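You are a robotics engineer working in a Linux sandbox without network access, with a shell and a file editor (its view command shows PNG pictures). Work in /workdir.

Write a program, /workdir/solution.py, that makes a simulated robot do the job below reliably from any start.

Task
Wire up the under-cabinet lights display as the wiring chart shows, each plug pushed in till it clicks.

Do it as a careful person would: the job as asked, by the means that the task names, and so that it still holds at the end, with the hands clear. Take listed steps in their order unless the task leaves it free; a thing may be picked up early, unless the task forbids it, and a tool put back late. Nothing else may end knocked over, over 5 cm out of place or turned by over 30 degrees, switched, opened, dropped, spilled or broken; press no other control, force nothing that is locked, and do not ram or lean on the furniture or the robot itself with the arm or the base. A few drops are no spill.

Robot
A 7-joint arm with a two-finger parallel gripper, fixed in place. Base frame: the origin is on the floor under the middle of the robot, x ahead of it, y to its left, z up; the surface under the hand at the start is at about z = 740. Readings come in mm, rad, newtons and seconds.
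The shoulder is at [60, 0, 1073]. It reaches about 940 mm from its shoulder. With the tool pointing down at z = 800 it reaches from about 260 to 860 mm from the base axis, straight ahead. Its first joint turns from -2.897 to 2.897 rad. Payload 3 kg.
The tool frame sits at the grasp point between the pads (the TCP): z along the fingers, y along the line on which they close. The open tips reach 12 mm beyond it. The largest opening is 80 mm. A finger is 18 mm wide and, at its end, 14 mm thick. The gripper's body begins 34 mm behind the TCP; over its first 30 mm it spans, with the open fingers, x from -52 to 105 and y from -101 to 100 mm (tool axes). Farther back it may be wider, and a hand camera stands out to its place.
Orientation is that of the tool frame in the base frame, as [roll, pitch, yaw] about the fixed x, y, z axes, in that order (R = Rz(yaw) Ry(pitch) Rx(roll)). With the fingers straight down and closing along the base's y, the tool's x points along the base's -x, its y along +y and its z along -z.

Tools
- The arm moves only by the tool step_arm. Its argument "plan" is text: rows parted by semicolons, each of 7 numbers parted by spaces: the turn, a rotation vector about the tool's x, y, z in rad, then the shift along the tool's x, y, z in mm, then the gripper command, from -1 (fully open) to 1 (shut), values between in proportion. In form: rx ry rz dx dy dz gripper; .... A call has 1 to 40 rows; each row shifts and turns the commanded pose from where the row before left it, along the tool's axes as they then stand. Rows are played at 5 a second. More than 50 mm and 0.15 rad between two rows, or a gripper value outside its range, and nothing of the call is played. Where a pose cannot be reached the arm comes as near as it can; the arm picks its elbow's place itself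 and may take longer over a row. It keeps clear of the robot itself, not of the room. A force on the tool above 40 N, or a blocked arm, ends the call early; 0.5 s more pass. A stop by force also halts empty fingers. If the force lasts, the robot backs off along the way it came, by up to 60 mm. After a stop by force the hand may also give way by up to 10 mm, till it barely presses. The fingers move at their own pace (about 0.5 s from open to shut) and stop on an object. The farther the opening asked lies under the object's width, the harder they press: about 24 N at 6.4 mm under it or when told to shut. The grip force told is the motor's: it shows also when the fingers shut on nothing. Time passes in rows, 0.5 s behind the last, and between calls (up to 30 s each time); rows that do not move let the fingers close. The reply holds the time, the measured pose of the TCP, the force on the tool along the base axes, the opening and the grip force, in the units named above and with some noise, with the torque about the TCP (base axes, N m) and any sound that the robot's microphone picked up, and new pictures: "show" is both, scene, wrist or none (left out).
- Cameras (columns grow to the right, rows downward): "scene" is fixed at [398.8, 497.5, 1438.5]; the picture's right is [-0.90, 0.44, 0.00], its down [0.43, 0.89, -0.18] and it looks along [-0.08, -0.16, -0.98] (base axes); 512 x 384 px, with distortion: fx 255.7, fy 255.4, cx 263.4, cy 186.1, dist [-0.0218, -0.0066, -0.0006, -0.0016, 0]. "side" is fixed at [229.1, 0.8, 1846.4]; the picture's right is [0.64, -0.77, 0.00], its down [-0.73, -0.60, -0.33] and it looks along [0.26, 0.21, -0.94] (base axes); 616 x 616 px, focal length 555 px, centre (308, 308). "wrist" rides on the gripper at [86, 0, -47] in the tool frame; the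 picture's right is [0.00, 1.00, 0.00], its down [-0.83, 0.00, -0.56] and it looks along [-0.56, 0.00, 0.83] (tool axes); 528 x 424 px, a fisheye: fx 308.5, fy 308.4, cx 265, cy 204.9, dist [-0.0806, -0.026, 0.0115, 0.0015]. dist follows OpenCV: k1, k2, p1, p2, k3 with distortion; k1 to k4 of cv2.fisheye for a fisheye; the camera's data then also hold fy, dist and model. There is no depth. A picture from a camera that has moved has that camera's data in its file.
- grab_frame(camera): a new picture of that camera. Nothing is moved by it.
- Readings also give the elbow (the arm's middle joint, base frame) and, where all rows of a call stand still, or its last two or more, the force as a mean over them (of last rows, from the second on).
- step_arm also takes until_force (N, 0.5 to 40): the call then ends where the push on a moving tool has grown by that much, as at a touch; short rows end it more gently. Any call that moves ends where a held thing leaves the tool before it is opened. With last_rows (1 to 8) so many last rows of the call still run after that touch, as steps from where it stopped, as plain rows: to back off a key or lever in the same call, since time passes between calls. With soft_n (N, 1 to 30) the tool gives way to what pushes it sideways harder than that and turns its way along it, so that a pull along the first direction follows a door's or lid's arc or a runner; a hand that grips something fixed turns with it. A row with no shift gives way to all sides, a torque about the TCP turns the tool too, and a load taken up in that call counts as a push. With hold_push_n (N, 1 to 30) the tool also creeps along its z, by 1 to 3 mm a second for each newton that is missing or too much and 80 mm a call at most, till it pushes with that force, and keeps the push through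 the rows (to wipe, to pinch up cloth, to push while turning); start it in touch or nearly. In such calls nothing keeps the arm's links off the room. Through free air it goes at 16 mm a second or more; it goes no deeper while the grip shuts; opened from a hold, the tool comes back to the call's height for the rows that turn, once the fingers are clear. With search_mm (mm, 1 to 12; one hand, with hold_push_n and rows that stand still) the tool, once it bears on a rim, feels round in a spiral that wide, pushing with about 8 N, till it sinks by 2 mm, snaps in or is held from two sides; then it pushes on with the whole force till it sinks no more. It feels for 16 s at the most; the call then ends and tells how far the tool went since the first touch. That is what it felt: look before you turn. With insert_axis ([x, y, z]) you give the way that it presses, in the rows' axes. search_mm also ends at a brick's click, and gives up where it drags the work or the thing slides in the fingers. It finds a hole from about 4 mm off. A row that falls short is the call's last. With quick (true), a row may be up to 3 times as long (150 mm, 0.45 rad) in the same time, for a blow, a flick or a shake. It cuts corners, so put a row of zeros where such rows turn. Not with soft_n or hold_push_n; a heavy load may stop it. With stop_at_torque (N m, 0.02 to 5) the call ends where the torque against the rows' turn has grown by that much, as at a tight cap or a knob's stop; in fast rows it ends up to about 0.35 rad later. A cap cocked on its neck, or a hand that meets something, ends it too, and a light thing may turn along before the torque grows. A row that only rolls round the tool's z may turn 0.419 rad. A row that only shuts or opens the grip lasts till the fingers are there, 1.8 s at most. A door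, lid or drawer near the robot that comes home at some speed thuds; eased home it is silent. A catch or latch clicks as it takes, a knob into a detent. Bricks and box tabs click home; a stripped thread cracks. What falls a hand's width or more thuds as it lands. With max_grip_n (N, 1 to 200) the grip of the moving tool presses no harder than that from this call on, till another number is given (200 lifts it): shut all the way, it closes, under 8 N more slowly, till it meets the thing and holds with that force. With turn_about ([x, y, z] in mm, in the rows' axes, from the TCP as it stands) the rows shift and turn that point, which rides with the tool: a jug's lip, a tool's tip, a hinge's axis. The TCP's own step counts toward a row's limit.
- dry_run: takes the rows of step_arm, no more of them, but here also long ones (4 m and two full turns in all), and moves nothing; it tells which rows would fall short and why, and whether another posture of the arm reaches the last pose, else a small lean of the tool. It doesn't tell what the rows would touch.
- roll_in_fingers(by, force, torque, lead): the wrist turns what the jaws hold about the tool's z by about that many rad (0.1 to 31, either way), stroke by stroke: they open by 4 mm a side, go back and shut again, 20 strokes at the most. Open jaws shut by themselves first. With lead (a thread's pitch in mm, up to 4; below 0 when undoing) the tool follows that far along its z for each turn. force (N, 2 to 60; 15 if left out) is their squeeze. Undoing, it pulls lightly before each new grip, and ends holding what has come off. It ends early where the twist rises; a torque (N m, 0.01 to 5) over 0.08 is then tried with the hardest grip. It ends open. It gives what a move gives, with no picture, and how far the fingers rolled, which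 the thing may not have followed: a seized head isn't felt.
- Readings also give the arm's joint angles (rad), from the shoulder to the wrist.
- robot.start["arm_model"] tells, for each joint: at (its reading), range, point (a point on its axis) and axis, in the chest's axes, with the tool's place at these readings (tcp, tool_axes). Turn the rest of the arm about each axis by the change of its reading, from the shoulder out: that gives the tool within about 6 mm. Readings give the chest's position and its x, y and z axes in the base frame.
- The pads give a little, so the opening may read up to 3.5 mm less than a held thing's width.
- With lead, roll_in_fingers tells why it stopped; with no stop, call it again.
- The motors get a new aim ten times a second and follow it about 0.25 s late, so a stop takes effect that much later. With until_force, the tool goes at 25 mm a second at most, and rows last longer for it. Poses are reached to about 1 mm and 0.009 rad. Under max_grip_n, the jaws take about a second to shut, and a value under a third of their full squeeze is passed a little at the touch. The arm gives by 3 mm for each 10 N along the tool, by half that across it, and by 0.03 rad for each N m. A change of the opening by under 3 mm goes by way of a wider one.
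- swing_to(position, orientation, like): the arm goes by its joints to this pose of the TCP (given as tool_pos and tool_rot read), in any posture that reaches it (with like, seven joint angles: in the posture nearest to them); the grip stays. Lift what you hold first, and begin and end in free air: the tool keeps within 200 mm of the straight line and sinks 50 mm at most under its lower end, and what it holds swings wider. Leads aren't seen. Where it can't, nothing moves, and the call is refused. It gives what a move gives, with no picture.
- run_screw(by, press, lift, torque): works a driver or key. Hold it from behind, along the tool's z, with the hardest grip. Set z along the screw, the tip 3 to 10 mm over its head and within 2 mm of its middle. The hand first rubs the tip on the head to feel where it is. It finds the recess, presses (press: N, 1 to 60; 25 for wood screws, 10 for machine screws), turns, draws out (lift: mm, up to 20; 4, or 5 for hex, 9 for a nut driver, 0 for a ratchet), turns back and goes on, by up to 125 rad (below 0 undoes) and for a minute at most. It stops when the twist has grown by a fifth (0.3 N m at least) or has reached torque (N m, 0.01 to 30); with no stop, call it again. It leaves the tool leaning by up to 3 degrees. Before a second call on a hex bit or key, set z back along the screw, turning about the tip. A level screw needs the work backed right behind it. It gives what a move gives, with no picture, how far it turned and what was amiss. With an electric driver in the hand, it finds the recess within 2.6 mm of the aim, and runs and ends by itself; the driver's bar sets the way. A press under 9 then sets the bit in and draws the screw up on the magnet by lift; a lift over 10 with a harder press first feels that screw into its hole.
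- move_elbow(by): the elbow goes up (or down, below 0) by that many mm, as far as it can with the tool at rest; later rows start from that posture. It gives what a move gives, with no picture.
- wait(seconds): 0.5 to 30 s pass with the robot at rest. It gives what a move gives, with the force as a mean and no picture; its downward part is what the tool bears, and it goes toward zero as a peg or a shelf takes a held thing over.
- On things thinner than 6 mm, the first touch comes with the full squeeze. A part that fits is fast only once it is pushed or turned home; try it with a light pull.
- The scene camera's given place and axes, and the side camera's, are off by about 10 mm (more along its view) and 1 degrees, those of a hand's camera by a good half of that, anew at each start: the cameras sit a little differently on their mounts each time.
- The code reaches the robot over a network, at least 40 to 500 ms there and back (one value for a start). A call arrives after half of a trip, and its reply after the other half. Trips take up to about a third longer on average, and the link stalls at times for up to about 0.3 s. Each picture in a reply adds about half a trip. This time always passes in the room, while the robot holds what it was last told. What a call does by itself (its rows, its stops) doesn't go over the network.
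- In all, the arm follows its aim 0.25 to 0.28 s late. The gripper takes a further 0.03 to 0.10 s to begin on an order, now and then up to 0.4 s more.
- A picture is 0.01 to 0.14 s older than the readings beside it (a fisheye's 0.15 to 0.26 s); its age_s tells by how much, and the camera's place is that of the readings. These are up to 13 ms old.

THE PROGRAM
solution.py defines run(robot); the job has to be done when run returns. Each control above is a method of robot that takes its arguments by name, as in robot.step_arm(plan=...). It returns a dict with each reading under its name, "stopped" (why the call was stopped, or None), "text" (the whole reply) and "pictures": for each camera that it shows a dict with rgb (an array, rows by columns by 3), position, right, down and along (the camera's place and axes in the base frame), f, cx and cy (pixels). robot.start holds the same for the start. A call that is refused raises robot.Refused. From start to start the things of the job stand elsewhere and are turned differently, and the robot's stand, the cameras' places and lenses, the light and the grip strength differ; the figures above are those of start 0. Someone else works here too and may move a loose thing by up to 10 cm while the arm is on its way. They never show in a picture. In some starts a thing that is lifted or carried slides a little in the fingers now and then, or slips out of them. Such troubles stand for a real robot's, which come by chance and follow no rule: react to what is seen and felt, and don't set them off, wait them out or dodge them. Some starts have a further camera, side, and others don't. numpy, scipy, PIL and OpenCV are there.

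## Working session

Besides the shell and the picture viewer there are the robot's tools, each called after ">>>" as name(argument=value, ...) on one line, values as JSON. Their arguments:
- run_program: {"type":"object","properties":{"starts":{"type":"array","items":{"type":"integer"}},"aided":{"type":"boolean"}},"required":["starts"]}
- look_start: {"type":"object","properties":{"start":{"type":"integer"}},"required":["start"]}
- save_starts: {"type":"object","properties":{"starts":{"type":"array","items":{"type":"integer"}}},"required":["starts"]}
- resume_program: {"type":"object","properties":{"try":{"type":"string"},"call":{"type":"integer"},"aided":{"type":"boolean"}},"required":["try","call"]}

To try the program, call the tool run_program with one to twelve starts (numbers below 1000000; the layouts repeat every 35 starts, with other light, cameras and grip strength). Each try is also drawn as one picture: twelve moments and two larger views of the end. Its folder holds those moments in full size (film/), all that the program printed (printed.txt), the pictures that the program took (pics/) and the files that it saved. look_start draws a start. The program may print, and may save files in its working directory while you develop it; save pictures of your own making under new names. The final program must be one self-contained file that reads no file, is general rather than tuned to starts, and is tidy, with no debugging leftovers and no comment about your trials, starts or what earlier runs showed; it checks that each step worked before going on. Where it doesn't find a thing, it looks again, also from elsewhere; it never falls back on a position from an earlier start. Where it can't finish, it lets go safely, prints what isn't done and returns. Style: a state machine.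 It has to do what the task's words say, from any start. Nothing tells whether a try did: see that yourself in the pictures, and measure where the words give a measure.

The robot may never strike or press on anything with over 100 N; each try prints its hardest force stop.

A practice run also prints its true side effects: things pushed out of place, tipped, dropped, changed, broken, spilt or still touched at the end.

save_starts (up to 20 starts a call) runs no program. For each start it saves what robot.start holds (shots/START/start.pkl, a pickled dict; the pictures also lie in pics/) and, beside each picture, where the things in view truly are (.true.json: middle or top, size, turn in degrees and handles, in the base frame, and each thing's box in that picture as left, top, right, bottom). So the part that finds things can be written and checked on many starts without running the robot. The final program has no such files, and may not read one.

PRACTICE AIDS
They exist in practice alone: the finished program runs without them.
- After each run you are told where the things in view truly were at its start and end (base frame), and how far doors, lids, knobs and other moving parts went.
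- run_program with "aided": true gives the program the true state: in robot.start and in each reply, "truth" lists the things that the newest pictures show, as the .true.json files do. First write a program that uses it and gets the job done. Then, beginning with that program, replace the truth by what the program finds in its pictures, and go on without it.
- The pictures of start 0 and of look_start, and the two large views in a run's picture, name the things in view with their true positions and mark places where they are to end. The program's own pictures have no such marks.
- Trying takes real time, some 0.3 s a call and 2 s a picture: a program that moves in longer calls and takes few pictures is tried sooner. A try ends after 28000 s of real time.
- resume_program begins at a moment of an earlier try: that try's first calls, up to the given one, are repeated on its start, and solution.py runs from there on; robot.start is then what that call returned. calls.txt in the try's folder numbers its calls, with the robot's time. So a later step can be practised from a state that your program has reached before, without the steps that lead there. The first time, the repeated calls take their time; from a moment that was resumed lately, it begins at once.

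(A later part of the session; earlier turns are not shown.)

```bash
cd /workdir; cat src/c_*.py src/d_*.py
```

```text
# ---------------------------------------------------------------- reading the chart

def chart_points(xs, slopes):
    return grid((0, 0, 0), (1, 0, 0), CHART_SLOPE, xs, slopes)


def find_chart(view):
    """The chart's pose, by the lead drawn in each of its rows. Returns the match (1 at best) and the pose."""
    pale = cv2.GaussianBlur(view.rgb.min(-1), (0, 0), 1.0) + 10
    ink = np.clip(1.6 * (1 - pale / cv2.morphologyEx(pale, cv2.MORPH_CLOSE, np.ones((25, 25)))), 0, 1)
    drawn = np.vstack([chart_points([-55, -30, -10, 10, 30, 55], CHART_ROWS).reshape(-1, 3),
                       chart_points([-62, -48, 48, 62], np.add.outer(CHART_ROWS, [-4, 4]).ravel()).reshape(-1, 3)])
    blank = np.vstack([chart_points([-55, -30, 0, 30, 55], np.add(CHART_ROWS, -11)).reshape(-1, 3),
                       chart_points([-55, 55], np.add(CHART_ROWS, 12)).reshape(-1, 3),
                       chart_points([-39, 39], np.add(CHART_ROWS, -6)).reshape(-1, 3)])
    probes = np.vstack([drawn, blank])
    weights = np.r_[np.full(len(drawn), 1 / len(drawn)), np.full(len(blank), -1 / len(blank))]
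    best = np.array([DISPLAY_MID, 230.0, 0.0])
    for spans, steps, blur in (((220, 170, 0.5), (8, 6, 0.05), 2.0), ((14, 10, 0.07), (1, 1, 0.01), 0.5)):
        xs, ys, yaws = (mid + np.arange(-span, span + 1e-6, step) for mid, span, step in zip(best, spans, steps))
        places = grid((0, 0, 0), (1, 0, 0), (0, 1, 0), xs, ys).reshape(-1, 1, 3)
        soft = cv2.GaussianBlur(ink, (0, 0), blur)
        scores = np.array([np.multiply(*view.sample(places + probes @ turn(UP * yaw).T, soft)) @ weights
                           for yaw in yaws])
        i, j = np.unravel_index(scores.argmax(), scores.shape)
        best = np.array([*places[j, 0, :2], yaws[i]])
    return scores.max(), Pose.flat(best[0], best[1], 0, best[2])


def word_shape(view, points):
    """The dark word on a patch, cut to its outline and scaled to a common size, as a unit vector."""
    gray = cv2.GaussianBlur(view.sample(points)[0].mean(-1), (0, 0), 0.8)
    ink = 1 - gray / np.maximum(cv2.morphologyEx(gray, cv2.MORPH_CLOSE, np.ones((41, 41))), 1)
    rows = np.nonzero(ink.mean(1) > (ink.mean(1).max() + ink.mean(1).min()) / 2)[0]
    profile = np.percentile(ink, 90, axis=0)
    cols = np.nonzero(profile > 0.45 * profile.max())[0]
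    if len(rows) < 2 or len(cols) < 2:
        return np.zeros(16 * 80)
    word = cv2.resize(ink[rows[0]:rows[-1] + 1, cols[0]:cols[-1] + 1], (80, 16), interpolation=cv2.INTER_AREA)
    word = cv2.GaussianBlur(word, (0, 0), 1.3)
    return unit((word - word.mean()).ravel())


def best_pairing(scores):
    """The column for each row that gives the highest total, and its lead over the next best pairing."""
    ranked = sorted(((sum(scores[row][col] for row, col in enumerate(order)), order)
                     for order in itertools.permutations(range(len(scores)))), reverse=True)
    return ranked[0][1], ranked[0][0] - ranked[1][0]


def light_label(views, socket):
    """The word on a light, from the nearest view that shows all of it."""
    points = grid((SOCKET_X[socket], 0, 0), (1, 0, 0), UP, np.arange(-27, 27, 0.25), np.arange(74.5, 56, -0.25))

    def drawback(view):
        hidden = view.behind_hand(points) | ~view.inside(view.project(points))
        return np.linalg.norm(view.pose.p - points.mean((0, 1))) + 3000 * hidden.mean()

    return word_shape(min(views, key=drawback), points)


def wiring_on_chart(view, chart, front_views):
    """The two sockets for each colour, or nothing if the reading is in doubt.

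    The rows run from the power supply over the dimmer to the splitter's outputs A, B and C. The word
    that ends each of the last three is compared with the labels on the lights.
    """
    icons = chart.out(chart_points([-59, -55, -51, -25, 0, 25, 51, 55, 59], CHART_ROWS))
    colours, colour_lead = best_pairing(np.transpose([view.sample(icons, view.paint[c])[0].mean(1) for c in COLOURS]))
    words = [word_shape(view, chart.out(chart_points(np.arange(72, 186, 0.5), row + np.arange(17.5, -3, -0.5))))
             for row in CHART_ROWS[2:]]
    labels = [light_label(front_views, socket) for socket in (7, 8, 9)]
    lights, word_lead = best_pairing(np.array(words) @ np.array(labels).T)
    if colour_lead < 0.4 or word_lead < 0.3:
        return {}
    pairs = [(0, 1), (2, 3)] + [(4 + row, 7 + light) for row, light in enumerate(lights)]
    return {COLOURS[colour]: pair for colour, pair in zip(colours, pairs)}


# ---------------------------------------------------------------- what stands in the way

def box_shell(low, high, spacing=8.0):
    """Points on the faces of an axis-aligned box."""
    axes = [np.linspace(a, b, int(np.ceil((b - a) / spacing)) + 1) for a, b in zip(low, high)]
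    points = np.stack(np.meshgrid(*axes), -1).reshape(-1, 3)
    return points[box_distance(points, low, high) > -1e-6]


def hand_shell():
    """Points on the gripper's body, its camera and the wrist, in the tool's frame."""
    body = box_shell((-20, -102, -100), (20, 102, -34))
    body[:, 0] *= 1 + (-34 - body[:, 2]) / 120
    wrist = [(radius * np.cos(a), radius * np.sin(a), z) for a in np.arange(0, 6.28, 0.3)
             for z, radius in ((-110, 55), (-140, 60), (-175, 70), (-210, 75), (-250, 75), (-290, 70), (-290, 25))]
    return np.vstack([body, box_shell((-52, -24, -90), (-28, 24, -49)), box_shell((72, -18, -85), (108, 18, -40)),
                      box_shell((-32, -95, -135), (32, 0, -100), 16), wrist])


HAND_SHELL = hand_shell()
FINGER_SHELL = np.vstack([box_shell((-9, 0, -8), (9, 14, 12), 5), box_shell((-11, 8, -34), (11, 27, -14))])


class Room:
    """The display, the plugs in it, the chart and the fixed cameras, in the display's frame."""

    CAMERA_RADIUS = 30.0

    def __init__(self, cameras):
        self.cameras = cameras
        self.chart = Pose((DISPLAY_MID, DISPLAY_DEPTH + 20, 0))     # until it is seen: as near as it could stand
        self.filled = set()

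    def boxes(self):
        return DISPLAY_BOXES + [((SOCKET_X[s] - 8, -38, SOCKET_Z - 8), (SOCKET_X[s] + 8, 0, SOCKET_Z + 7))
                                for s in self.filled]

    def distance(self, points):
        q = self.chart.into(points)
        chart = np.maximum(box_distance(q, (-CHART_HALF_WIDTH, 0, 0), (CHART_HALF_WIDTH, CHART_DEPTH, CHART_TOP)),
                           q @ np.cross((1, 0, 0), CHART_SLOPE))
        return np.min([box_distance(points, *box) for box in self.boxes()] + [chart - 8]
                      + [np.linalg.norm(points - camera, axis=-1) - self.CAMERA_RADIUS for camera in self.cameras], 0)

    def clearance(self, tool, opening):
        """The hand's least distance from all of these."""
        finger = FINGER_SHELL + (0, opening / 2, 0)
        points = tool.out(np.vstack([HAND_SHELL, finger, finger * (1, -1, 1)]))
        rough = self.distance(points[::7]).min()
        return rough if rough > 45 else self.distance(points).min()

    def ceiling(self, tool):
        """How high the hand may go at a place and still pass under the fixed cameras."""
        wrist = tool.out((0, 0, -250))
        return min(camera[2] - 345 + 2 * max(0.0, apart(wrist, camera) - 140) for camera in self.cameras)

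    def hidden(self, view, points):
        """Which points the hand, the display or the chart hide in a view."""
        eye = view.pose.p
        hidden = view.behind_hand(points)
        for low, high in self.boxes():
            hidden |= behind_box(eye, points, np.subtract(low, 1.5), np.add(high, 1.5))
        normal = np.cross((1, 0, 0), CHART_SLOPE)
        board = self.chart * Pose((0, 0, 0), np.column_stack([(1, 0, 0), CHART_SLOPE, normal]))
        return hidden | behind_box(board.into(eye), board.into(points), (-CHART_HALF_WIDTH - 3, 0, -6),
                                   (CHART_HALF_WIDTH + 3, CHART_TOP / CHART_SLOPE[2] + 3, 2))


# ---------------------------------------------------------------- finding plugs and cables

def round_section(x, radius):
    angles = np.arange(12) * np.pi / 6
    return np.column_stack([np.full(12, x), radius * np.cos(angles), radius * np.sin(angles)])


PLUG_PARTS = [      # convex parts that have the lead's colour: body, sleeve and the start of the cable
    np.array([(PLUG_HALF - 1.3 * (1 - keep)) * signs
              for keep in np.eye(3) for signs in itertools.product((-1, 1), repeat=3)]),
    np.vstack([round_section(-13, 4.6), round_section(-24, 3.0)]),
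    np.vstack([round_section(-23, CABLE_RADIUS), round_section(-32, CABLE_RADIUS)])]


def plug_pose(x, y, z, yaw, pitch=0.0):
    return Pose((x, y, z), turn(UP * yaw) @ turn((0, -pitch, 0)))


def seated_pose(socket, out=0.0):
    return plug_pose(SOCKET_X[socket], -PLUG_HALF[0] - out, SOCKET_Z, FACING)


def outline_distance(corners, pixels):
    """Signed distance of pixels from the convex outline of projected corners."""
    hull = corners[cv2.convexHull(corners.astype(np.float32), returnPoints=False)[:, 0]]
    edges = np.roll(hull, -1, 0) - hull + 1e-12
    normals = unit(edges[:, ::-1] * (1, -1))
    return (pixels @ normals.T - (hull * normals).sum(1)).max(1)


class Outline:
    """The pixels around a plug in one view, to compare with the plug's outline in trial poses."""

    def __init__(self, view, colour, plug, margin=5.0):
        self.view = view
        toward = unit(plug.p - view.pose.p)
        across = unit(np.cross(toward, plug.R[:, 0]))
        span = np.arange(-40, 40.1, 0.7)
        points = grid(plug.p, across, np.cross(toward, across), span, span)
        paint, usable = view.sample(points, view.paint[colour])
        other = sum(view.sample(points, view.paint[c])[0] for c in HUES if c != colour)
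        usable &= ~view.behind_hand(points) & (ndimage.maximum_filter(other, 3) < 0.5)
        if colour == "black":
            for box in DISPLAY_BOXES[:2]:
                usable &= ~behind_box(view.pose.p, 3 * points - 2 * view.pose.p, *box)
        self.pixels = view.project(points).reshape(-1, 2)
        self.scale = view.focal[0] / np.linalg.norm(plug.p - view.pose.p)
        near = self.distances(plug)[:2].min(0) < margin * self.scale
        chosen = near & usable.ravel()
        self.visible = chosen.sum() / max(near.sum(), 1)
        self.pixels, self.paint = self.pixels[chosen], paint.ravel()[chosen]

    def distances(self, plug):
        return np.array([outline_distance(self.view.project(plug.out(part)), self.pixels) for part in PLUG_PARTS])

    def cover(self, plug, softness=0.0):
        return 0.5 - 0.5 * np.tanh(self.distances(plug).min(0) / (1.0 + softness * self.scale))

    def overlap(self, plug):
        """Shared over joint area of the outline and the paint."""
        cover = self.cover(plug)
        return np.minimum(cover, self.paint).sum() / (np.maximum(cover, self.paint).sum() + 1e-6)


def fit_plug(views, colour, guess):
    """Fits a plug to its outlines; with one view it is taken to lie flat. Returns the worst overlap and the pose."""
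    x = np.array([*guess.p[:2], PLUG_HALF[2], guess.yaw, 0.0])
    flatness = 4.0 if len(views) == 1 else 0.5
    outlines = []
    for margin, softness in ((7.0, 1.2), (4.0, 0.0)):
        outlines = [Outline(view, colour, plug_pose(*x), margin) for view in views]
        if min(outline.visible for outline in outlines) < 0.45:
            return 0.0, guess

        def errors(trial):
            off = [outline.cover(plug_pose(*trial), softness) - outline.paint for outline in outlines]
            return np.concatenate(off + [flatness * np.array([trial[2] - PLUG_HALF[2], 30 * trial[4]])])

        x = least_squares(errors, x, x_scale=(1, 1, 1, 0.05, 0.05), max_nfev=12, ftol=1e-3).x
    return min(outline.overlap(plug_pose(*x)) for outline in outlines), plug_pose(*x)


def standing_out(view, colour, socket):
    """How far the plug in a socket stands out from its seat, or None if there is no such plug."""
    outline = Outline(view, colour, seated_pose(socket, 3.0), margin=6.0)
    overlap, out = max((outline.overlap(seated_pose(socket, out).shifted((side, 0, 0))), out)
                       for out in np.arange(-2, 10.1, 0.5) for side in (-1, 0, 1))
    return out if overlap > 0.62 else None


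class TopView:
    """A view redrawn as a map of the table, with the paint of each colour."""

    CELL = 1.5
    HEIGHT = 5.0

    def __init__(self, view, room):
        self.view = view
        reach = 1.2 * view.pose.p[2]
        self.xs, self.ys = (np.arange(mid - reach, mid + reach, self.CELL) for mid in view.pose.p[:2])
        self.points = grid((0, 0, self.HEIGHT), (1, 0, 0), (0, 1, 0), self.xs, self.ys)
        rgb, seen = view.sample(self.points)
        seen &= apart(self.points, view.pose.p) < reach
        self.hidden = np.zeros_like(seen)
        self.hidden[seen] = room.hidden(view, self.points[seen])
        seen &= ~self.hidden
        light = ndimage.grey_closing(rgb.min(-1) * seen, int(32 / self.CELL))
        self.table = (seen & (light > 0.38 * np.percentile(light[seen], 80))).astype(np.float32)
        self.paint = {colour: view.sample(self.points, image)[0] * self.table for colour, image in view.paint.items()}
        coloured = sum(self.paint[colour] for colour in HUES) > 0.5
        shadow = ndimage.distance_transform_edt(~ndimage.binary_opening(coloured, np.ones((5, 5)))) < 13 / self.CELL
        shadow |= ndimage.binary_dilation(coloured, iterations=3)
        shadow &= ~ndimage.binary_dilation(self.bulk(self.paint["black"]) > 0.62, iterations=3)
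        self.lines = dict(self.paint, black=self.paint["black"] * ~shadow)

    def lookup(self, image, points):
        return ndimage.map_coordinates(image, [(points[..., 1] - self.ys[0]) / self.CELL,
                                               (points[..., 0] - self.xs[0]) / self.CELL], order=1)

    def others(self, colour):
        """The paint of all other leads."""
        return np.max([image for c, image in self.lines.items() if c != colour], axis=0)

    def from_plugs(self, but):
        """A map of the distance from the bodies of all plugs but one."""
        bodies = np.any([ndimage.binary_opening(image > 0.5, np.ones((6, 6))) for image in self.lines.values()], 0)
        bodies &= box_distance(but.into(self.points), (-24, -9, -9), (17, 9, 9)) > 2
        bodies[0, 0] = True
        return ndimage.distance_transform_edt(~bodies) * self.CELL

    def bulk(self, paint):
        """Above 0.5 on a plug's body, below it on a cable."""
        return ndimage.gaussian_filter(paint, 5.0 / self.CELL)

    def plugs(self, colour, least_overlap):
        """Plugs of a colour that lie on the table, the best fit first."""
        paint = self.paint[colour]
        bulk = self.bulk(paint)
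        peaks = (bulk > 0.48) & (bulk == ndimage.maximum_filter(bulk, int(15 / self.CELL)))
        inner = [(x, y, 0) for x in (-11, -5, 5, 11) for y in (-3, 3)] + [(-19, 0, 0), (-23, 0, 0), (-28, 0, 0)]
        outer = [(21, 0, 0), (26, 0, 0)] + [(x, y, 0) for x in (-8, 8) for y in (-12, 12)]
        weights = np.r_[np.ones(len(inner)), -np.ones(len(outer))]
        yaws = np.arange(0, 2 * np.pi, 0.13)
        turned = np.array([np.array(inner + outer) @ turn(UP * yaw).T for yaw in yaws])
        fits = []
        for place in self.points[peaks][np.argsort(-bulk[peaks])[:6]]:
            yaw = yaws[(self.lookup(paint, place + turned) @ weights).argmax()]
            fits += [fit_plug([self.view], colour, plug_pose(*place, yaw + flip)) for flip in (0, np.pi)]
        found = []
        for overlap, plug in sorted(fits, key=lambda fit: -fit[0]):
            if overlap > least_overlap and all(apart(plug.p, better.p) > 12 for better in found):
                if len(self.cable(colour, plug)) >= 3:
                    found.append(plug)
        return found

    def cable(self, colour, plug, step=5.0):
        """Frames along the cable behind a plug, each with its x toward the plug."""
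        paint = ndimage.gaussian_filter(self.paint[colour], 0.7)
        point, heading, frames = plug.out((-PLUG_TIP, 0, 0)), plug.yaw, []
        bends = np.linspace(-0.45, 0.45, 19)
        for _ in range(int(260 / step)):
            ahead = point - level(heading + bends)[:, None] * np.array([3.0, 6, 9, 12, 15])[:, None]
            score = self.lookup(paint, ahead) @ (0.25, 0.25, 0.2, 0.15, 0.15) - 0.2 * abs(bends)
            if score.max() < 0.12:
                break
            heading = heading + bends[score.argmax()]
            point = point - step * level(heading)
            frames.append(Pose.flat(*point[:2], CABLE_RADIUS, heading))
        return frames

    def lying_on(self, colour, plugs):
        """The colours of the leads that cross over the cable behind some plugs."""
        frames = [frame for plug in plugs for frame in self.cable(colour, plug)[:-2]]
        points = np.array([frame.out((x, 0, 0)) for frame in frames for x in (0, 1.7, 3.3)]).reshape(-1, 3)
        gaps = points[self.lookup(ndimage.maximum_filter(self.paint[colour], 2), points) < 0.6]
        return {c for c in COLOURS if c != colour and (self.lookup(self.paint[c], gaps) > 0.5).any()}

    def loose_end(self, colour, anchor):
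        """Where the cable goes out of sight, as the pose of a plug there; None if no cable is seen."""
        labels, count = ndimage.label(ndimage.binary_dilation(self.lines[colour] > 0.5, iterations=2))
        sizes = ndimage.sum(self.lines[colour] > 0.5, labels, np.arange(1, count + 1))
        if not count or sizes.max() < 60:
            return None
        points = self.points[np.isin(labels, 1 + np.flatnonzero(sizes >= 60)) & (self.lines[colour] > 0.5)]
        end = points[apart(points, points.mean(0) if anchor is None else anchor).argmax()]
        near = points[apart(points, end) < 20]
        ahead = np.linalg.svd(near - near.mean(0), full_matrices=False)[2][0]
        ahead *= np.sign(ahead @ (end - near.mean(0))) or 1
        return plug_pose(*(near.mean(0) + PLUG_TIP * ahead)[:2], PLUG_HALF[2], np.arctan2(ahead[1], ahead[0]))
```

```bash
cd /workdir; cat src/e_*.py src/f_*.py
```

```text
# ---------------------------------------------------------------- the arm

SHOULDER = np.array([60.0, 0.0, 1073.0])
WRIST_LENGTH, WRIST_OFFSET = 207.0, 88.0
SPAN_EASY, SPAN_LIMITS = (250.0, 670.0), (205.0, 708.0)     # from the shoulder to the wrist
TWIST_EASY, TWIST_LIMITS = (-1.9, 3.0), (-2.5, 3.35)        # the hand's heading less the arm's bearing
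TWIST_ALOFT = (-1.3, 2.6)
TRAVEL_Z = 125.0
OPEN = 80.0


class Trouble(Exception):
    """A step did not work out; the state machine decides what follows."""


def excess(value, easy, limits):
    """0 within the easy range, 1 at the limits."""
    return max(0.0, (easy[0] - value) / (easy[0] - limits[0]), (value - easy[1]) / (limits[1] - easy[1]))


class Arm:
    """The robot's controls, with poses expressed in a frame of choice."""

    def __init__(self, robot):
        self.robot = robot
        self.frame = Pose()
        self.mount = Pose()
        self.opening = OPEN
        self.clicked = False
        self.read(robot.start)
        self.aim = self.pose

    def read(self, reply):
        measured = Pose(reply["tool_pos"], Rotation.from_euler("xyz", reply["tool_rot"]).as_matrix())
        self.pose = self.frame.inverse() * measured
        self.width = reply["gripper_width"]
        self.joints = np.array(reply["joint angles"])
        self.clicked |= any(sound in str(reply.get("heard")) for sound in ("snap", "click"))

    def use_frame(self, frame):
        change = frame.inverse() * self.frame
        self.frame, self.pose, self.aim = frame, change * self.pose, change * self.aim

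    def look(self, camera="wrist"):
        picture = self.robot.grab_frame(camera=camera)["pictures"][camera]
        return View(picture, self.frame, self.mount if camera == "wrist" else None, self.pose, self.width)

    # What the arm can reach.

    @property
    def shoulder(self):
        return self.frame.into(SHOULDER)

    def bearing(self, point):
        d = np.asarray(point) - self.shoulder
        return np.arctan2(d[1], d[0])

    def twist(self, pose):
        mid = np.mean(TWIST_LIMITS)
        return wrap(heading_of(pose) - self.bearing(pose.p) - mid) + mid

    def span(self, pose):
        wrist = pose.out((0, 0, -WRIST_LENGTH))
        return np.hypot(apart(wrist, self.shoulder) - WRIST_OFFSET, wrist[2] - self.shoulder[2])

    def strain(self, pose):
        """0 for a pose in easy reach, above 1 for one out of reach."""
        return np.hypot(excess(self.span(pose), SPAN_EASY, SPAN_LIMITS),
                        excess(self.twist(pose), TWIST_EASY, TWIST_LIMITS))

    def eased(self, pose):
        """The pose, leaning about the TCP as far as is needed to keep the wrist in easy reach."""
        span = self.span(pose)
        lean = np.clip((np.clip(span, *SPAN_EASY) - span) / WRIST_LENGTH, -0.4, 0.45)
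        return Pose(pose.p, turn(level(self.bearing(pose.p) + np.pi / 2) * lean) @ pose.R)

    def reaches(self, poses):
        stride = -(-len(poses) // 39)
        try:
            return not self.robot.dry_run(plan=self.plan(poses[::-1][::stride][::-1])).get("would fall short")
        except self.robot.Refused:
            return False

    # Moving.

    def between(self, start, end, step=35.0, swing=0.13):
        """Poses along a straight line; the hand turns the way round that the wrist's range allows."""
        spin = self.twist(end) - self.twist(start) + wrap(self.bearing(end.p) - self.bearing(start.p))
        lean = Rotation.from_matrix(start.R.T @ turn(-UP * spin) @ end.R).as_rotvec()
        count = int(max(1, np.ceil(np.linalg.norm(end.p - start.p) / step),
                        np.ceil((abs(spin) + np.linalg.norm(lean)) / swing)))
        return [Pose(start.p + (end.p - start.p) * s, turn(UP * spin * s) @ start.R @ turn(lean * s))
                for s in np.arange(1, count + 1) / count]

    def route(self, stops, start=None, step=35.0, swing=0.13):
        """Evenly paced poses, one a row, through the stops."""
        poses = [start or self.aim]
        for stop in stops:
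            poses += self.between(poses[-1], stop, step, swing)
        return poses[1:]

    def plan(self, poses):
        rows, last = [], self.aim
        for pose in poses:
            step = last.inverse() * pose
            rows.append([*Rotation.from_matrix(step.R).as_rotvec(), *step.p, 1 - 2 * self.opening / OPEN])
            last = pose
        return "; ".join(" ".join(f"{value:.5f}" for value in row) for row in rows)

    def play(self, poses, **options):
        """Goes through the poses, one a row. Tells whether the stop that the options ask for ended it."""
        for first in range(0, len(poses), 40):
            part = poses[first:first + 40]
            reply = self.robot.step_arm(plan=self.plan(part), **options)
            self.read(reply)
            short = "out of reach" in reply["text"]
            self.aim = self.pose if reply["stopped"] or short or "hold_push_n" in options else part[-1]
            if reply["stopped"]:
                if not options:
                    raise Trouble(reply["stopped"])
                return True
            if short and not options:
                if np.linalg.norm(self.pose.p - part[-1].p) > 30:
                    raise Trouble("the arm fell short of its aim")
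                rest = poses[first + 40:]
                return self.play(self.route(rest)) if rest else False
        return False

    def move(self, *stops, rest=0, **pace):
        poses = self.route(stops, **pace)
        self.play(poses + poses[-1:] * rest)

    def feel(self, by, force, step=4.0):
        """Shifts the hand until it meets a force. Tells whether it met one."""
        return self.play(self.route([self.aim.shifted(by)], step=step), until_force=force)

    def sink_to(self, z):
        """Lowers the hand, slowly at the end, until it is there or touches. Tells whether it touched."""
        return any(self.feel((z + above - self.pose.p[2]) * UP, 3.0, step)
                   for above, step in ((4.0, 4.0), (0.6, 1.2), (0.0, 0.8)) if self.pose.p[2] > z + above + 0.4)

    def settle(self, pose, within):
        """Corrects the aim until the measured pose is the wanted one."""
        for _ in range(3):
            error = pose.p - self.pose.p
            if np.linalg.norm(error) < within and np.allclose(pose.R, self.aim.R, atol=0.01):
                return
            self.move(Pose(self.aim.p + (0.8 if np.linalg.norm(error) < 3 else 1.0) * error, pose.R), step=10)
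        if np.linalg.norm(pose.p - self.pose.p) > 2.5 or not np.allclose(pose.R, self.pose.R, atol=0.05):
            raise Trouble("the arm fell short of its aim")

    def open_to(self, opening):
        self.opening = opening
        self.play([self.aim])

    def is_contorted(self):
        _, lean, upper_roll, _, lower_roll, _, _ = self.joints
        return abs(upper_roll) > 1.3 or abs(lean * np.sin(upper_roll)) > 0.6 or abs(lower_roll) > 1.7

    def straighten(self, pose):
        """Swings to a pose nearby in the plain posture, with the elbow up."""
        base = self.frame * pose
        plain = [wrap(self.bearing(pose.p) + self.frame.yaw), 0.0, 0.0, 2.4, 0.0, 0.7, -self.twist(pose)]
        try:
            self.read(self.robot.swing_to(position=base.p.tolist(), like=[float(angle) for angle in plain],
                                          orientation=Rotation.from_matrix(base.R).as_euler("xyz").tolist()))
            self.aim = self.pose
        except self.robot.Refused as refusal:
            print(f"The arm keeps its posture: {refusal}")


# ---------------------------------------------------------------- planning ways and grips

PLUG_WIDTH = 2 * PLUG_HALF[1]
PLUG_HANDLE = Pose((-2.0, 0, 0))    # where the pads take a plug
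GRIP_TILT = 0.12
PLUG_GAP, CABLE_GAP = 2.6, 0.9      # how far above the table the fingertips stop
HAND_CAMERA = np.array([86.0, 0, -47])
HOVER = 35.0
CARRY_Z = 82.0
HANG_Z, TOUCH_Z = 395.0, 348.0      # heights of the hand at which a lead hangs free, and just touches the table
HANG_BEHIND = 72.0                  # how far behind the held plug the other one hangs
LANDING_Y = -117.0                  # where before the display a free plug is set down
BASE_RING = 280.0                   # nearer to the shoulder than this the upright hand hardly reaches
STAND_OFF = 19.0                    # a plug's distance from its seat when the push begins
SAG = 0.5                           # by how much the tip dips as the push begins
LEAD_REACH = 235.0                  # how far a lead's plugs may be from one another
NO_GRIP_COST = 9.0                  # beyond this it is better to move a plug before taking it


@dataclass
class Grip:
    """A way to take a lead, by its plug or by the cable behind it."""
    tool: Pose
    opening: float
    thickness: float
    plug: Pose          # where the plug is once the fingers have shut
    cost: float = 0.0

    def tool_for(self, plug):
        return plug * self.plug.inverse() * self.tool

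    def tool_before(self, socket):
        return self.tool_for(seated_pose(socket, STAND_OFF)).shifted(SAG * UP)

    def plug_at(self, tool):
        return tool * self.tool.inverse() * self.plug


@dataclass
class Landing:
    """Where a lead's free plug is set down while the held one goes into its socket."""
    socket: int
    side: int           # 1 if the free plug belongs to the right of the held one, else -1
    x: float
    y: float
    among: set          # the colours of the leads that lie there
    cost: float


@dataclass
class End:
    """A plug on the table, with its socket and, if its lead is still loose, the landing of the other plug."""
    plug: Pose
    socket: int
    landing: Landing = None


def make_grip(plug, handle=None, skew=0.0, tilt=GRIP_TILT, gap=PLUG_GAP, reverse=False):
    """A grip on the plug, or on a handle on its cable, with the fingertips a gap above the table.

    A skewed grip turns the lead into line with the pads as they shut.
    """
    thickness = 2 * CABLE_RADIUS if handle else PLUG_WIDTH
    place = handle or plug * PLUG_HANDLE
    heading = place.yaw + skew + np.pi * reverse
    z = 12 * np.cos(tilt) + 9 * abs(np.sin(tilt)) + gap
    tool = hand(place.p - level(heading) * (z - place.p[2]) * np.tan(tilt), heading, tilt).at_height(z)
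    opening = max(thickness, 9.0) / np.cos(skew) + 18 * abs(np.tan(skew)) + 8
    return Grip(tool, opening, thickness, plug.turned(skew, place.p))


class Planner:
    """Finds ways and grips that are in the arm's reach and keep the hand off the room."""

    def __init__(self, arm, room):
        self.arm, self.room = arm, room
        self.bumps = []     # where the hand has failed to take a lead

    def lofty(self, stops):
        """Stops along a way, kept away from the robot's base and the cameras, and leaning into easy reach."""
        arm, eased = self.arm, []
        for pose in [stops[0]] + arm.route(stops[1:], stops[0], step=70, swing=0.5):
            least = min(BASE_RING, *(apart(end.p, arm.shoulder) + apart(end.p, pose.p) for end in (stops[0], stops[-1])))
            outward = max(0.0, least - apart(pose.p, arm.shoulder))
            pose = pose.shifted(outward * level(arm.bearing(pose.p)))
            eased.append(arm.eased(pose.at_height(min(pose.p[2], self.room.ceiling(arm.eased(pose))))))
        return eased

    def is_clear(self, start, poses, opening):
        """Whether a way keeps off the room; it may be as tight as its ends only near them."""
        ends = [(end, self.room.clearance(end, opening)) for end in (start, poses[-1])]
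        for pose in poses:
            need = min([8.0] + [min(room, 3.0) - 1.5 for end, room in ends if apart(end.p, pose.p) < 40])
            if self.room.clearance(pose, opening) < need:
                return False
        return True

    def ways(self, start, goal, opening, via=(), height=TRAVEL_Z, **pace):
        """Clear ways up, across and down to a goal, the most direct first."""
        for front, rise, upright in itertools.product((None, -20.0, -90.0), (0.0, 30.0), (0.0, 50.0)):
            z = height + rise
            up, down = (pose.at_height(max(pose.p[2], z)) for pose in (start, goal))
            across = [pose.at_height(z) for pose in via]
            if front is not None:
                first, last = (Pose((pose.p[0], min(pose.p[1], front), min(pose.p[2], z + 50)), pose.R)
                               for pose in (up, down))
                across = [first, *across, last]
            ends = [[pose.at_height(min(pose.p[2] + upright, z))] if upright and pose.p[2] < z else []
                    for pose in (start, goal)]
            poses = self.arm.route(ends[0] + self.lofty([up, *across, down]) + ends[1] + [goal], start, **pace)
            if self.is_clear(start, poses, opening):
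                yield poses

    def viewpoints(self, point, height):
        """Poses of the hand whose camera looks down from a height on a point and its surroundings, the best first."""
        point, choices = np.array([point[0], point[1], 0.0]), []
        bearing = self.arm.bearing(point)
        around = point + np.vstack([level(np.arange(12) * np.pi / 6) * share * height for share in (0.15, 0.3, 0.5)])
        for heading, tilt, back in itertools.product([bearing, *(FACING + np.array([0, 0.6, -0.6, 1.2, -1.2]))],
                                                     (-0.5, -0.3, -0.1, 0.1), (0, 40, -40, 80, 140)):
            tool = hand((0, 0, 0), heading, tilt)
            tool = tool.shifted(point + height * UP - back * level(bearing) - tool.out(HAND_CAMERA))
            x, y, z = unit(tool.into(around) - HAND_CAMERA).T
            missed = np.mean((x > 0.03) | (x < -0.82) | (abs(y) > 0.68))
            cost = abs(wrap(heading - FACING)) + 3 * tilt + abs(back) / 40 + 6 * self.arm.strain(tool) + 12 * missed
            choices.append((cost, tool))
        for _, tool in sorted(choices, key=lambda choice: choice[0]):
            if self.arm.strain(tool) < 0.5 and self.room.clearance(tool, OPEN) > 15:
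                yield tool

    def hanging_ways(self, grip, landing, start):
        """Ways that lift a lead clear of the others, take it round the display's end and set its free plug down.

        The hand moves away from the free plug as it sinks, so that the lead opens into its loop.
        """
        hanging = grip.plug.out((-HANG_BEHIND, 0, 0))
        x, y = hanging[:2]
        if y > -20:
            x = DISPLAY_MID + np.sign(x - DISPLAY_MID) * max(abs(x - DISPLAY_MID), 370)
        twist = self.arm.twist(start)
        turned = start.turned(np.clip(twist, *TWIST_ALOFT) - twist, hanging)
        across = [turned.shifted((x, at, hanging[2]) - hanging) for at in (y, min(y, LANDING_Y))]
        touch = grip.tool_for(plug_pose(landing.x - 20 * landing.side, landing.y + 64, 0, FACING))
        end = touch.shifted((-75 * landing.side, -60, 0)).at_height(60)
        down = self.lofty([touch.at_height(HANG_Z), touch.at_height(TOUCH_Z), end])
        for height, upright in itertools.product((HANG_Z, 280.0, 180.0), (0.0, 70.0)):
            up = start.shifted(upright * UP)
            stops = [up, turned.at_height(min(height, up.p[2] + 130))]
            stops += [pose.at_height(height) for pose in [turned] + across] + [touch.at_height(HANG_Z)]
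            poses = self.arm.route([up] + self.lofty(stops) + down[:1] * 6 + down, start, step=20, swing=0.1)
            if self.is_clear(start, poses, grip.thickness):
                yield poses

    def carry_ways(self, grip, socket, start):
        """Low ways that bring a held plug before its socket."""
        goal = grip.tool_before(socket)
        via = [start.shifted((0, min(0.0, -62 - start.p[1]), 0)), grip.tool_for(seated_pose(socket, 46))]
        return self.ways(start, goal, grip.thickness, via, CARRY_Z, step=18, swing=0.1)

    def grips(self, top, colour, plug, options):
        """Those of the grips with the given (handle, skew, tilt, reverse) that can be made, each with its cost."""
        others, from_plugs = top.others(colour), top.from_plugs(plug)
        for handle, skew, tilt, reverse in options:
            grip = make_grip(plug, handle, skew, tilt, CABLE_GAP if handle else PLUG_GAP, reverse)
            place, heading, half = handle or plug * PLUG_HANDLE, heading_of(grip.tool), grip.opening / 2
            across = np.arange(-half - 15.5, half + 15.6)
            under = grid(place.p, level(heading), level(heading + np.pi / 2), np.arange(-11, 11.1), across)
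            aside = abs(place.into(under)[..., 1]) > grip.thickness / 2 + 4
            cables = np.maximum(top.lookup(others, under), top.lookup(top.lines[colour], under) * aside) > 0.55
            next_plug = top.lookup(from_plugs, under).min()
            strain = max(self.arm.strain(grip.tool), self.arm.strain(grip.tool.shifted(HOVER * UP)))
            if strain > 1 or next_plug < 1 or (handle and cables.sum() > 12):
                continue
            if cables.sum() > 12:
                grip = make_grip(plug, handle, skew, tilt, 2 * CABLE_RADIUS + 1, reverse)
                grip.cost = 2.0 + cables[abs(across) < half].sum() / 8
            for bump in self.bumps:
                if apart(bump.p, grip.tool.p) < 10:
                    grip.cost += 4 + 8 * (abs(np.sin(heading_of(bump) - heading)) < 0.3)
            clearance = min(self.room.clearance(grip.tool.shifted(z * UP), grip.opening) for z in (0, HOVER))
            grip.cost += (7 * skew ** 2 + 4 * abs(tilt - GRIP_TILT) + 5 * strain ** 2 + reverse
                          + max(0.0, 9 - clearance) / 3 + max(0.0, 10 - next_plug) / 2.5)
            if clearance > 2.5:
                yield grip

    def socket_grips(self, top, colour, plug, socket):
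        """Grips with which the plug can go into its socket, the best first."""
        skews, tilts = (0, 0.2, -0.2, 0.37, -0.37, 0.55, -0.55), (-0.1, 0.04, GRIP_TILT, 0.22, 0.33)
        grips = []
        for grip in self.grips(top, colour, plug, itertools.product([None], skews, tilts, [False])):
            strain = self.arm.strain(grip.tool_before(socket))
            grip.cost += 5 * strain ** 2
            fits = self.room.clearance(grip.tool_for(seated_pose(socket)), PLUG_WIDTH) > -1
            if fits and strain < 1 and grip.cost < NO_GRIP_COST:
                grips.append(grip)
        return sorted(grips, key=lambda grip: grip.cost)

    def landing(self, top, colour, sockets, side):
        """The best place, on one side of a socket, where the free plug will lie in the open and be easy to take."""
        landings = []
        for (socket, other), reach in itertools.product((sockets, sockets[::-1]), np.arange(95, 236, 20.0)):
            x = SOCKET_X[socket] + side * reach
            shoulder = self.arm.shoulder
            y = np.clip(shoulder[1] + np.sqrt(max(0.0, BASE_RING ** 2 - (x - shoulder[0]) ** 2)), LANDING_Y, -85.0)
            swept = grid((x, y, 0), (side, 0, 0), (0, 1, 0), np.arange(-50, 46, 1.5), np.arange(-45, 41, 1.5))
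            litter = {c: np.mean(top.lookup(top.lines[c], swept) > 0.5) for c in COLOURS}
            crossed = max(0.0, side * (SOCKET_X[socket] - SOCKET_X[other]))
            passed = sum(0 < side * (SOCKET_X[s] - SOCKET_X[socket]) < reach for s in self.room.filled)
            cost = 250 * sum(litter.values()) + (reach / 140) ** 2 + crossed / 25 + passed
            landings.append(Landing(socket, side, x, y, {c for c in COLOURS if litter[c] > 0.005}, cost))
        landings = sorted(landings, key=lambda landing: landing.cost)[:8]
        for landing in landings:
            yaw = FACING - 0.22 * side - (landing.x - SOCKET_X[landing.socket]) / 235
            for y in (landing.y - 14, landing.y + 10):
                plug = plug_pose(landing.x, y, PLUG_HALF[2], yaw)
                grips = self.socket_grips(top, colour, plug, sum(sockets) - landing.socket)
                landing.cost += (grips[0].cost if grips else NO_GRIP_COST) / 2
        return min(landings, key=lambda landing: landing.cost)

    def shifting_grips(self, top, colour, plug, by_cable_only):
        """Grips with which the plug can at least be moved to a better place, the best first."""
        handles = [None] * (not by_cable_only) + top.cable(colour, plug)[3:40:3]
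        options = itertools.product(handles, (0, 0.3, -0.3, 0.55, -0.55), (-0.55, -0.3, 0.0, 0.3), (False, True))
        grips = list(self.grips(top, colour, plug, options))
        for grip in grips:
            grip.cost += apart(grip.tool.p, plug.p) / 25
        return sorted(grips, key=lambda grip: grip.cost)

    def resting_places(self, top, colour, grip, anchor, least_shift):
        """Bare places near the gripped plug where it is easy to take, the best first."""
        bare = top.table * (top.others(colour) < 0.5) * (top.from_plugs(grip.plug) > 6) + 0.85 * top.hidden
        around = grid((0, 0, 0), (1, 0, 0), (0, 1, 0), np.arange(-36, 31, 2.0), np.arange(-32, 33, 2.0))
        shifts = [reach * level(a) for reach in (26, 42, 60, 82, 110, 145, 185) for a in np.arange(16) * np.pi / 8]
        places = []
        for shift, spin in itertools.product([np.zeros(3)] + shifts, (0, 0.35, -0.35, 0.7, -0.7, 1.2, -1.2)):
            plug = grip.plug.turned(spin, grip.tool.p).shifted(shift)
            tool = make_grip(plug.at_height(PLUG_HALF[2]), tilt=0.04).tool
            taut = anchor is not None and apart(grip.tool.p + shift, anchor) > max(
                LEAD_REACH - apart(grip.tool.p, grip.plug.p), apart(grip.tool.p, anchor) - 10)
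            litter = 1 - top.lookup(bare, plug.out(around)).mean()
            if np.linalg.norm(shift) >= least_shift and not taut and litter < 0.4:
                strain = self.arm.strain(tool.shifted(HOVER * UP))
                tight = max(0.0, 25 - self.room.distance(plug.out([(PLUG_TIP + 20, 0, 0), (0, 30, 0), (0, -30, 0)])).min())
                cost = np.linalg.norm(shift) / 40 + 1.5 * abs(spin) + 8 * strain + 60 * litter + tight / 3
                places.append((cost, plug, tool))
        for _, plug, tool in sorted(places, key=lambda place: place[0]):
            holding = grip.tool_for(plug)
            if (self.arm.strain(holding) < 1 and self.room.clearance(holding, grip.opening) > 4
                    and self.room.clearance(tool, 24) > 10):
                yield plug

    def shifting_way(self, grip, plug, start):
        """A low, straight way on which a gripped plug comes just above a new place, or None."""
        low = 12 * UP
        stops = [start.at_height(max(start.p[2], (grip.tool.p + low)[2])), grip.tool_for(plug).shifted(low)]
        poses = self.arm.route(stops, start, step=12, swing=0.08)
        ends = np.array([grip.plug_at(pose).out([(PLUG_TIP, 0, 0), (0, 0, 0)]) for pose in [start] + poses])
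        room = self.room.distance(ends).min(1)
        clear = room.min() > min(room[0], 8.0) - 2 and self.is_clear(start, poses, grip.thickness)
        return poses if clear else None
```

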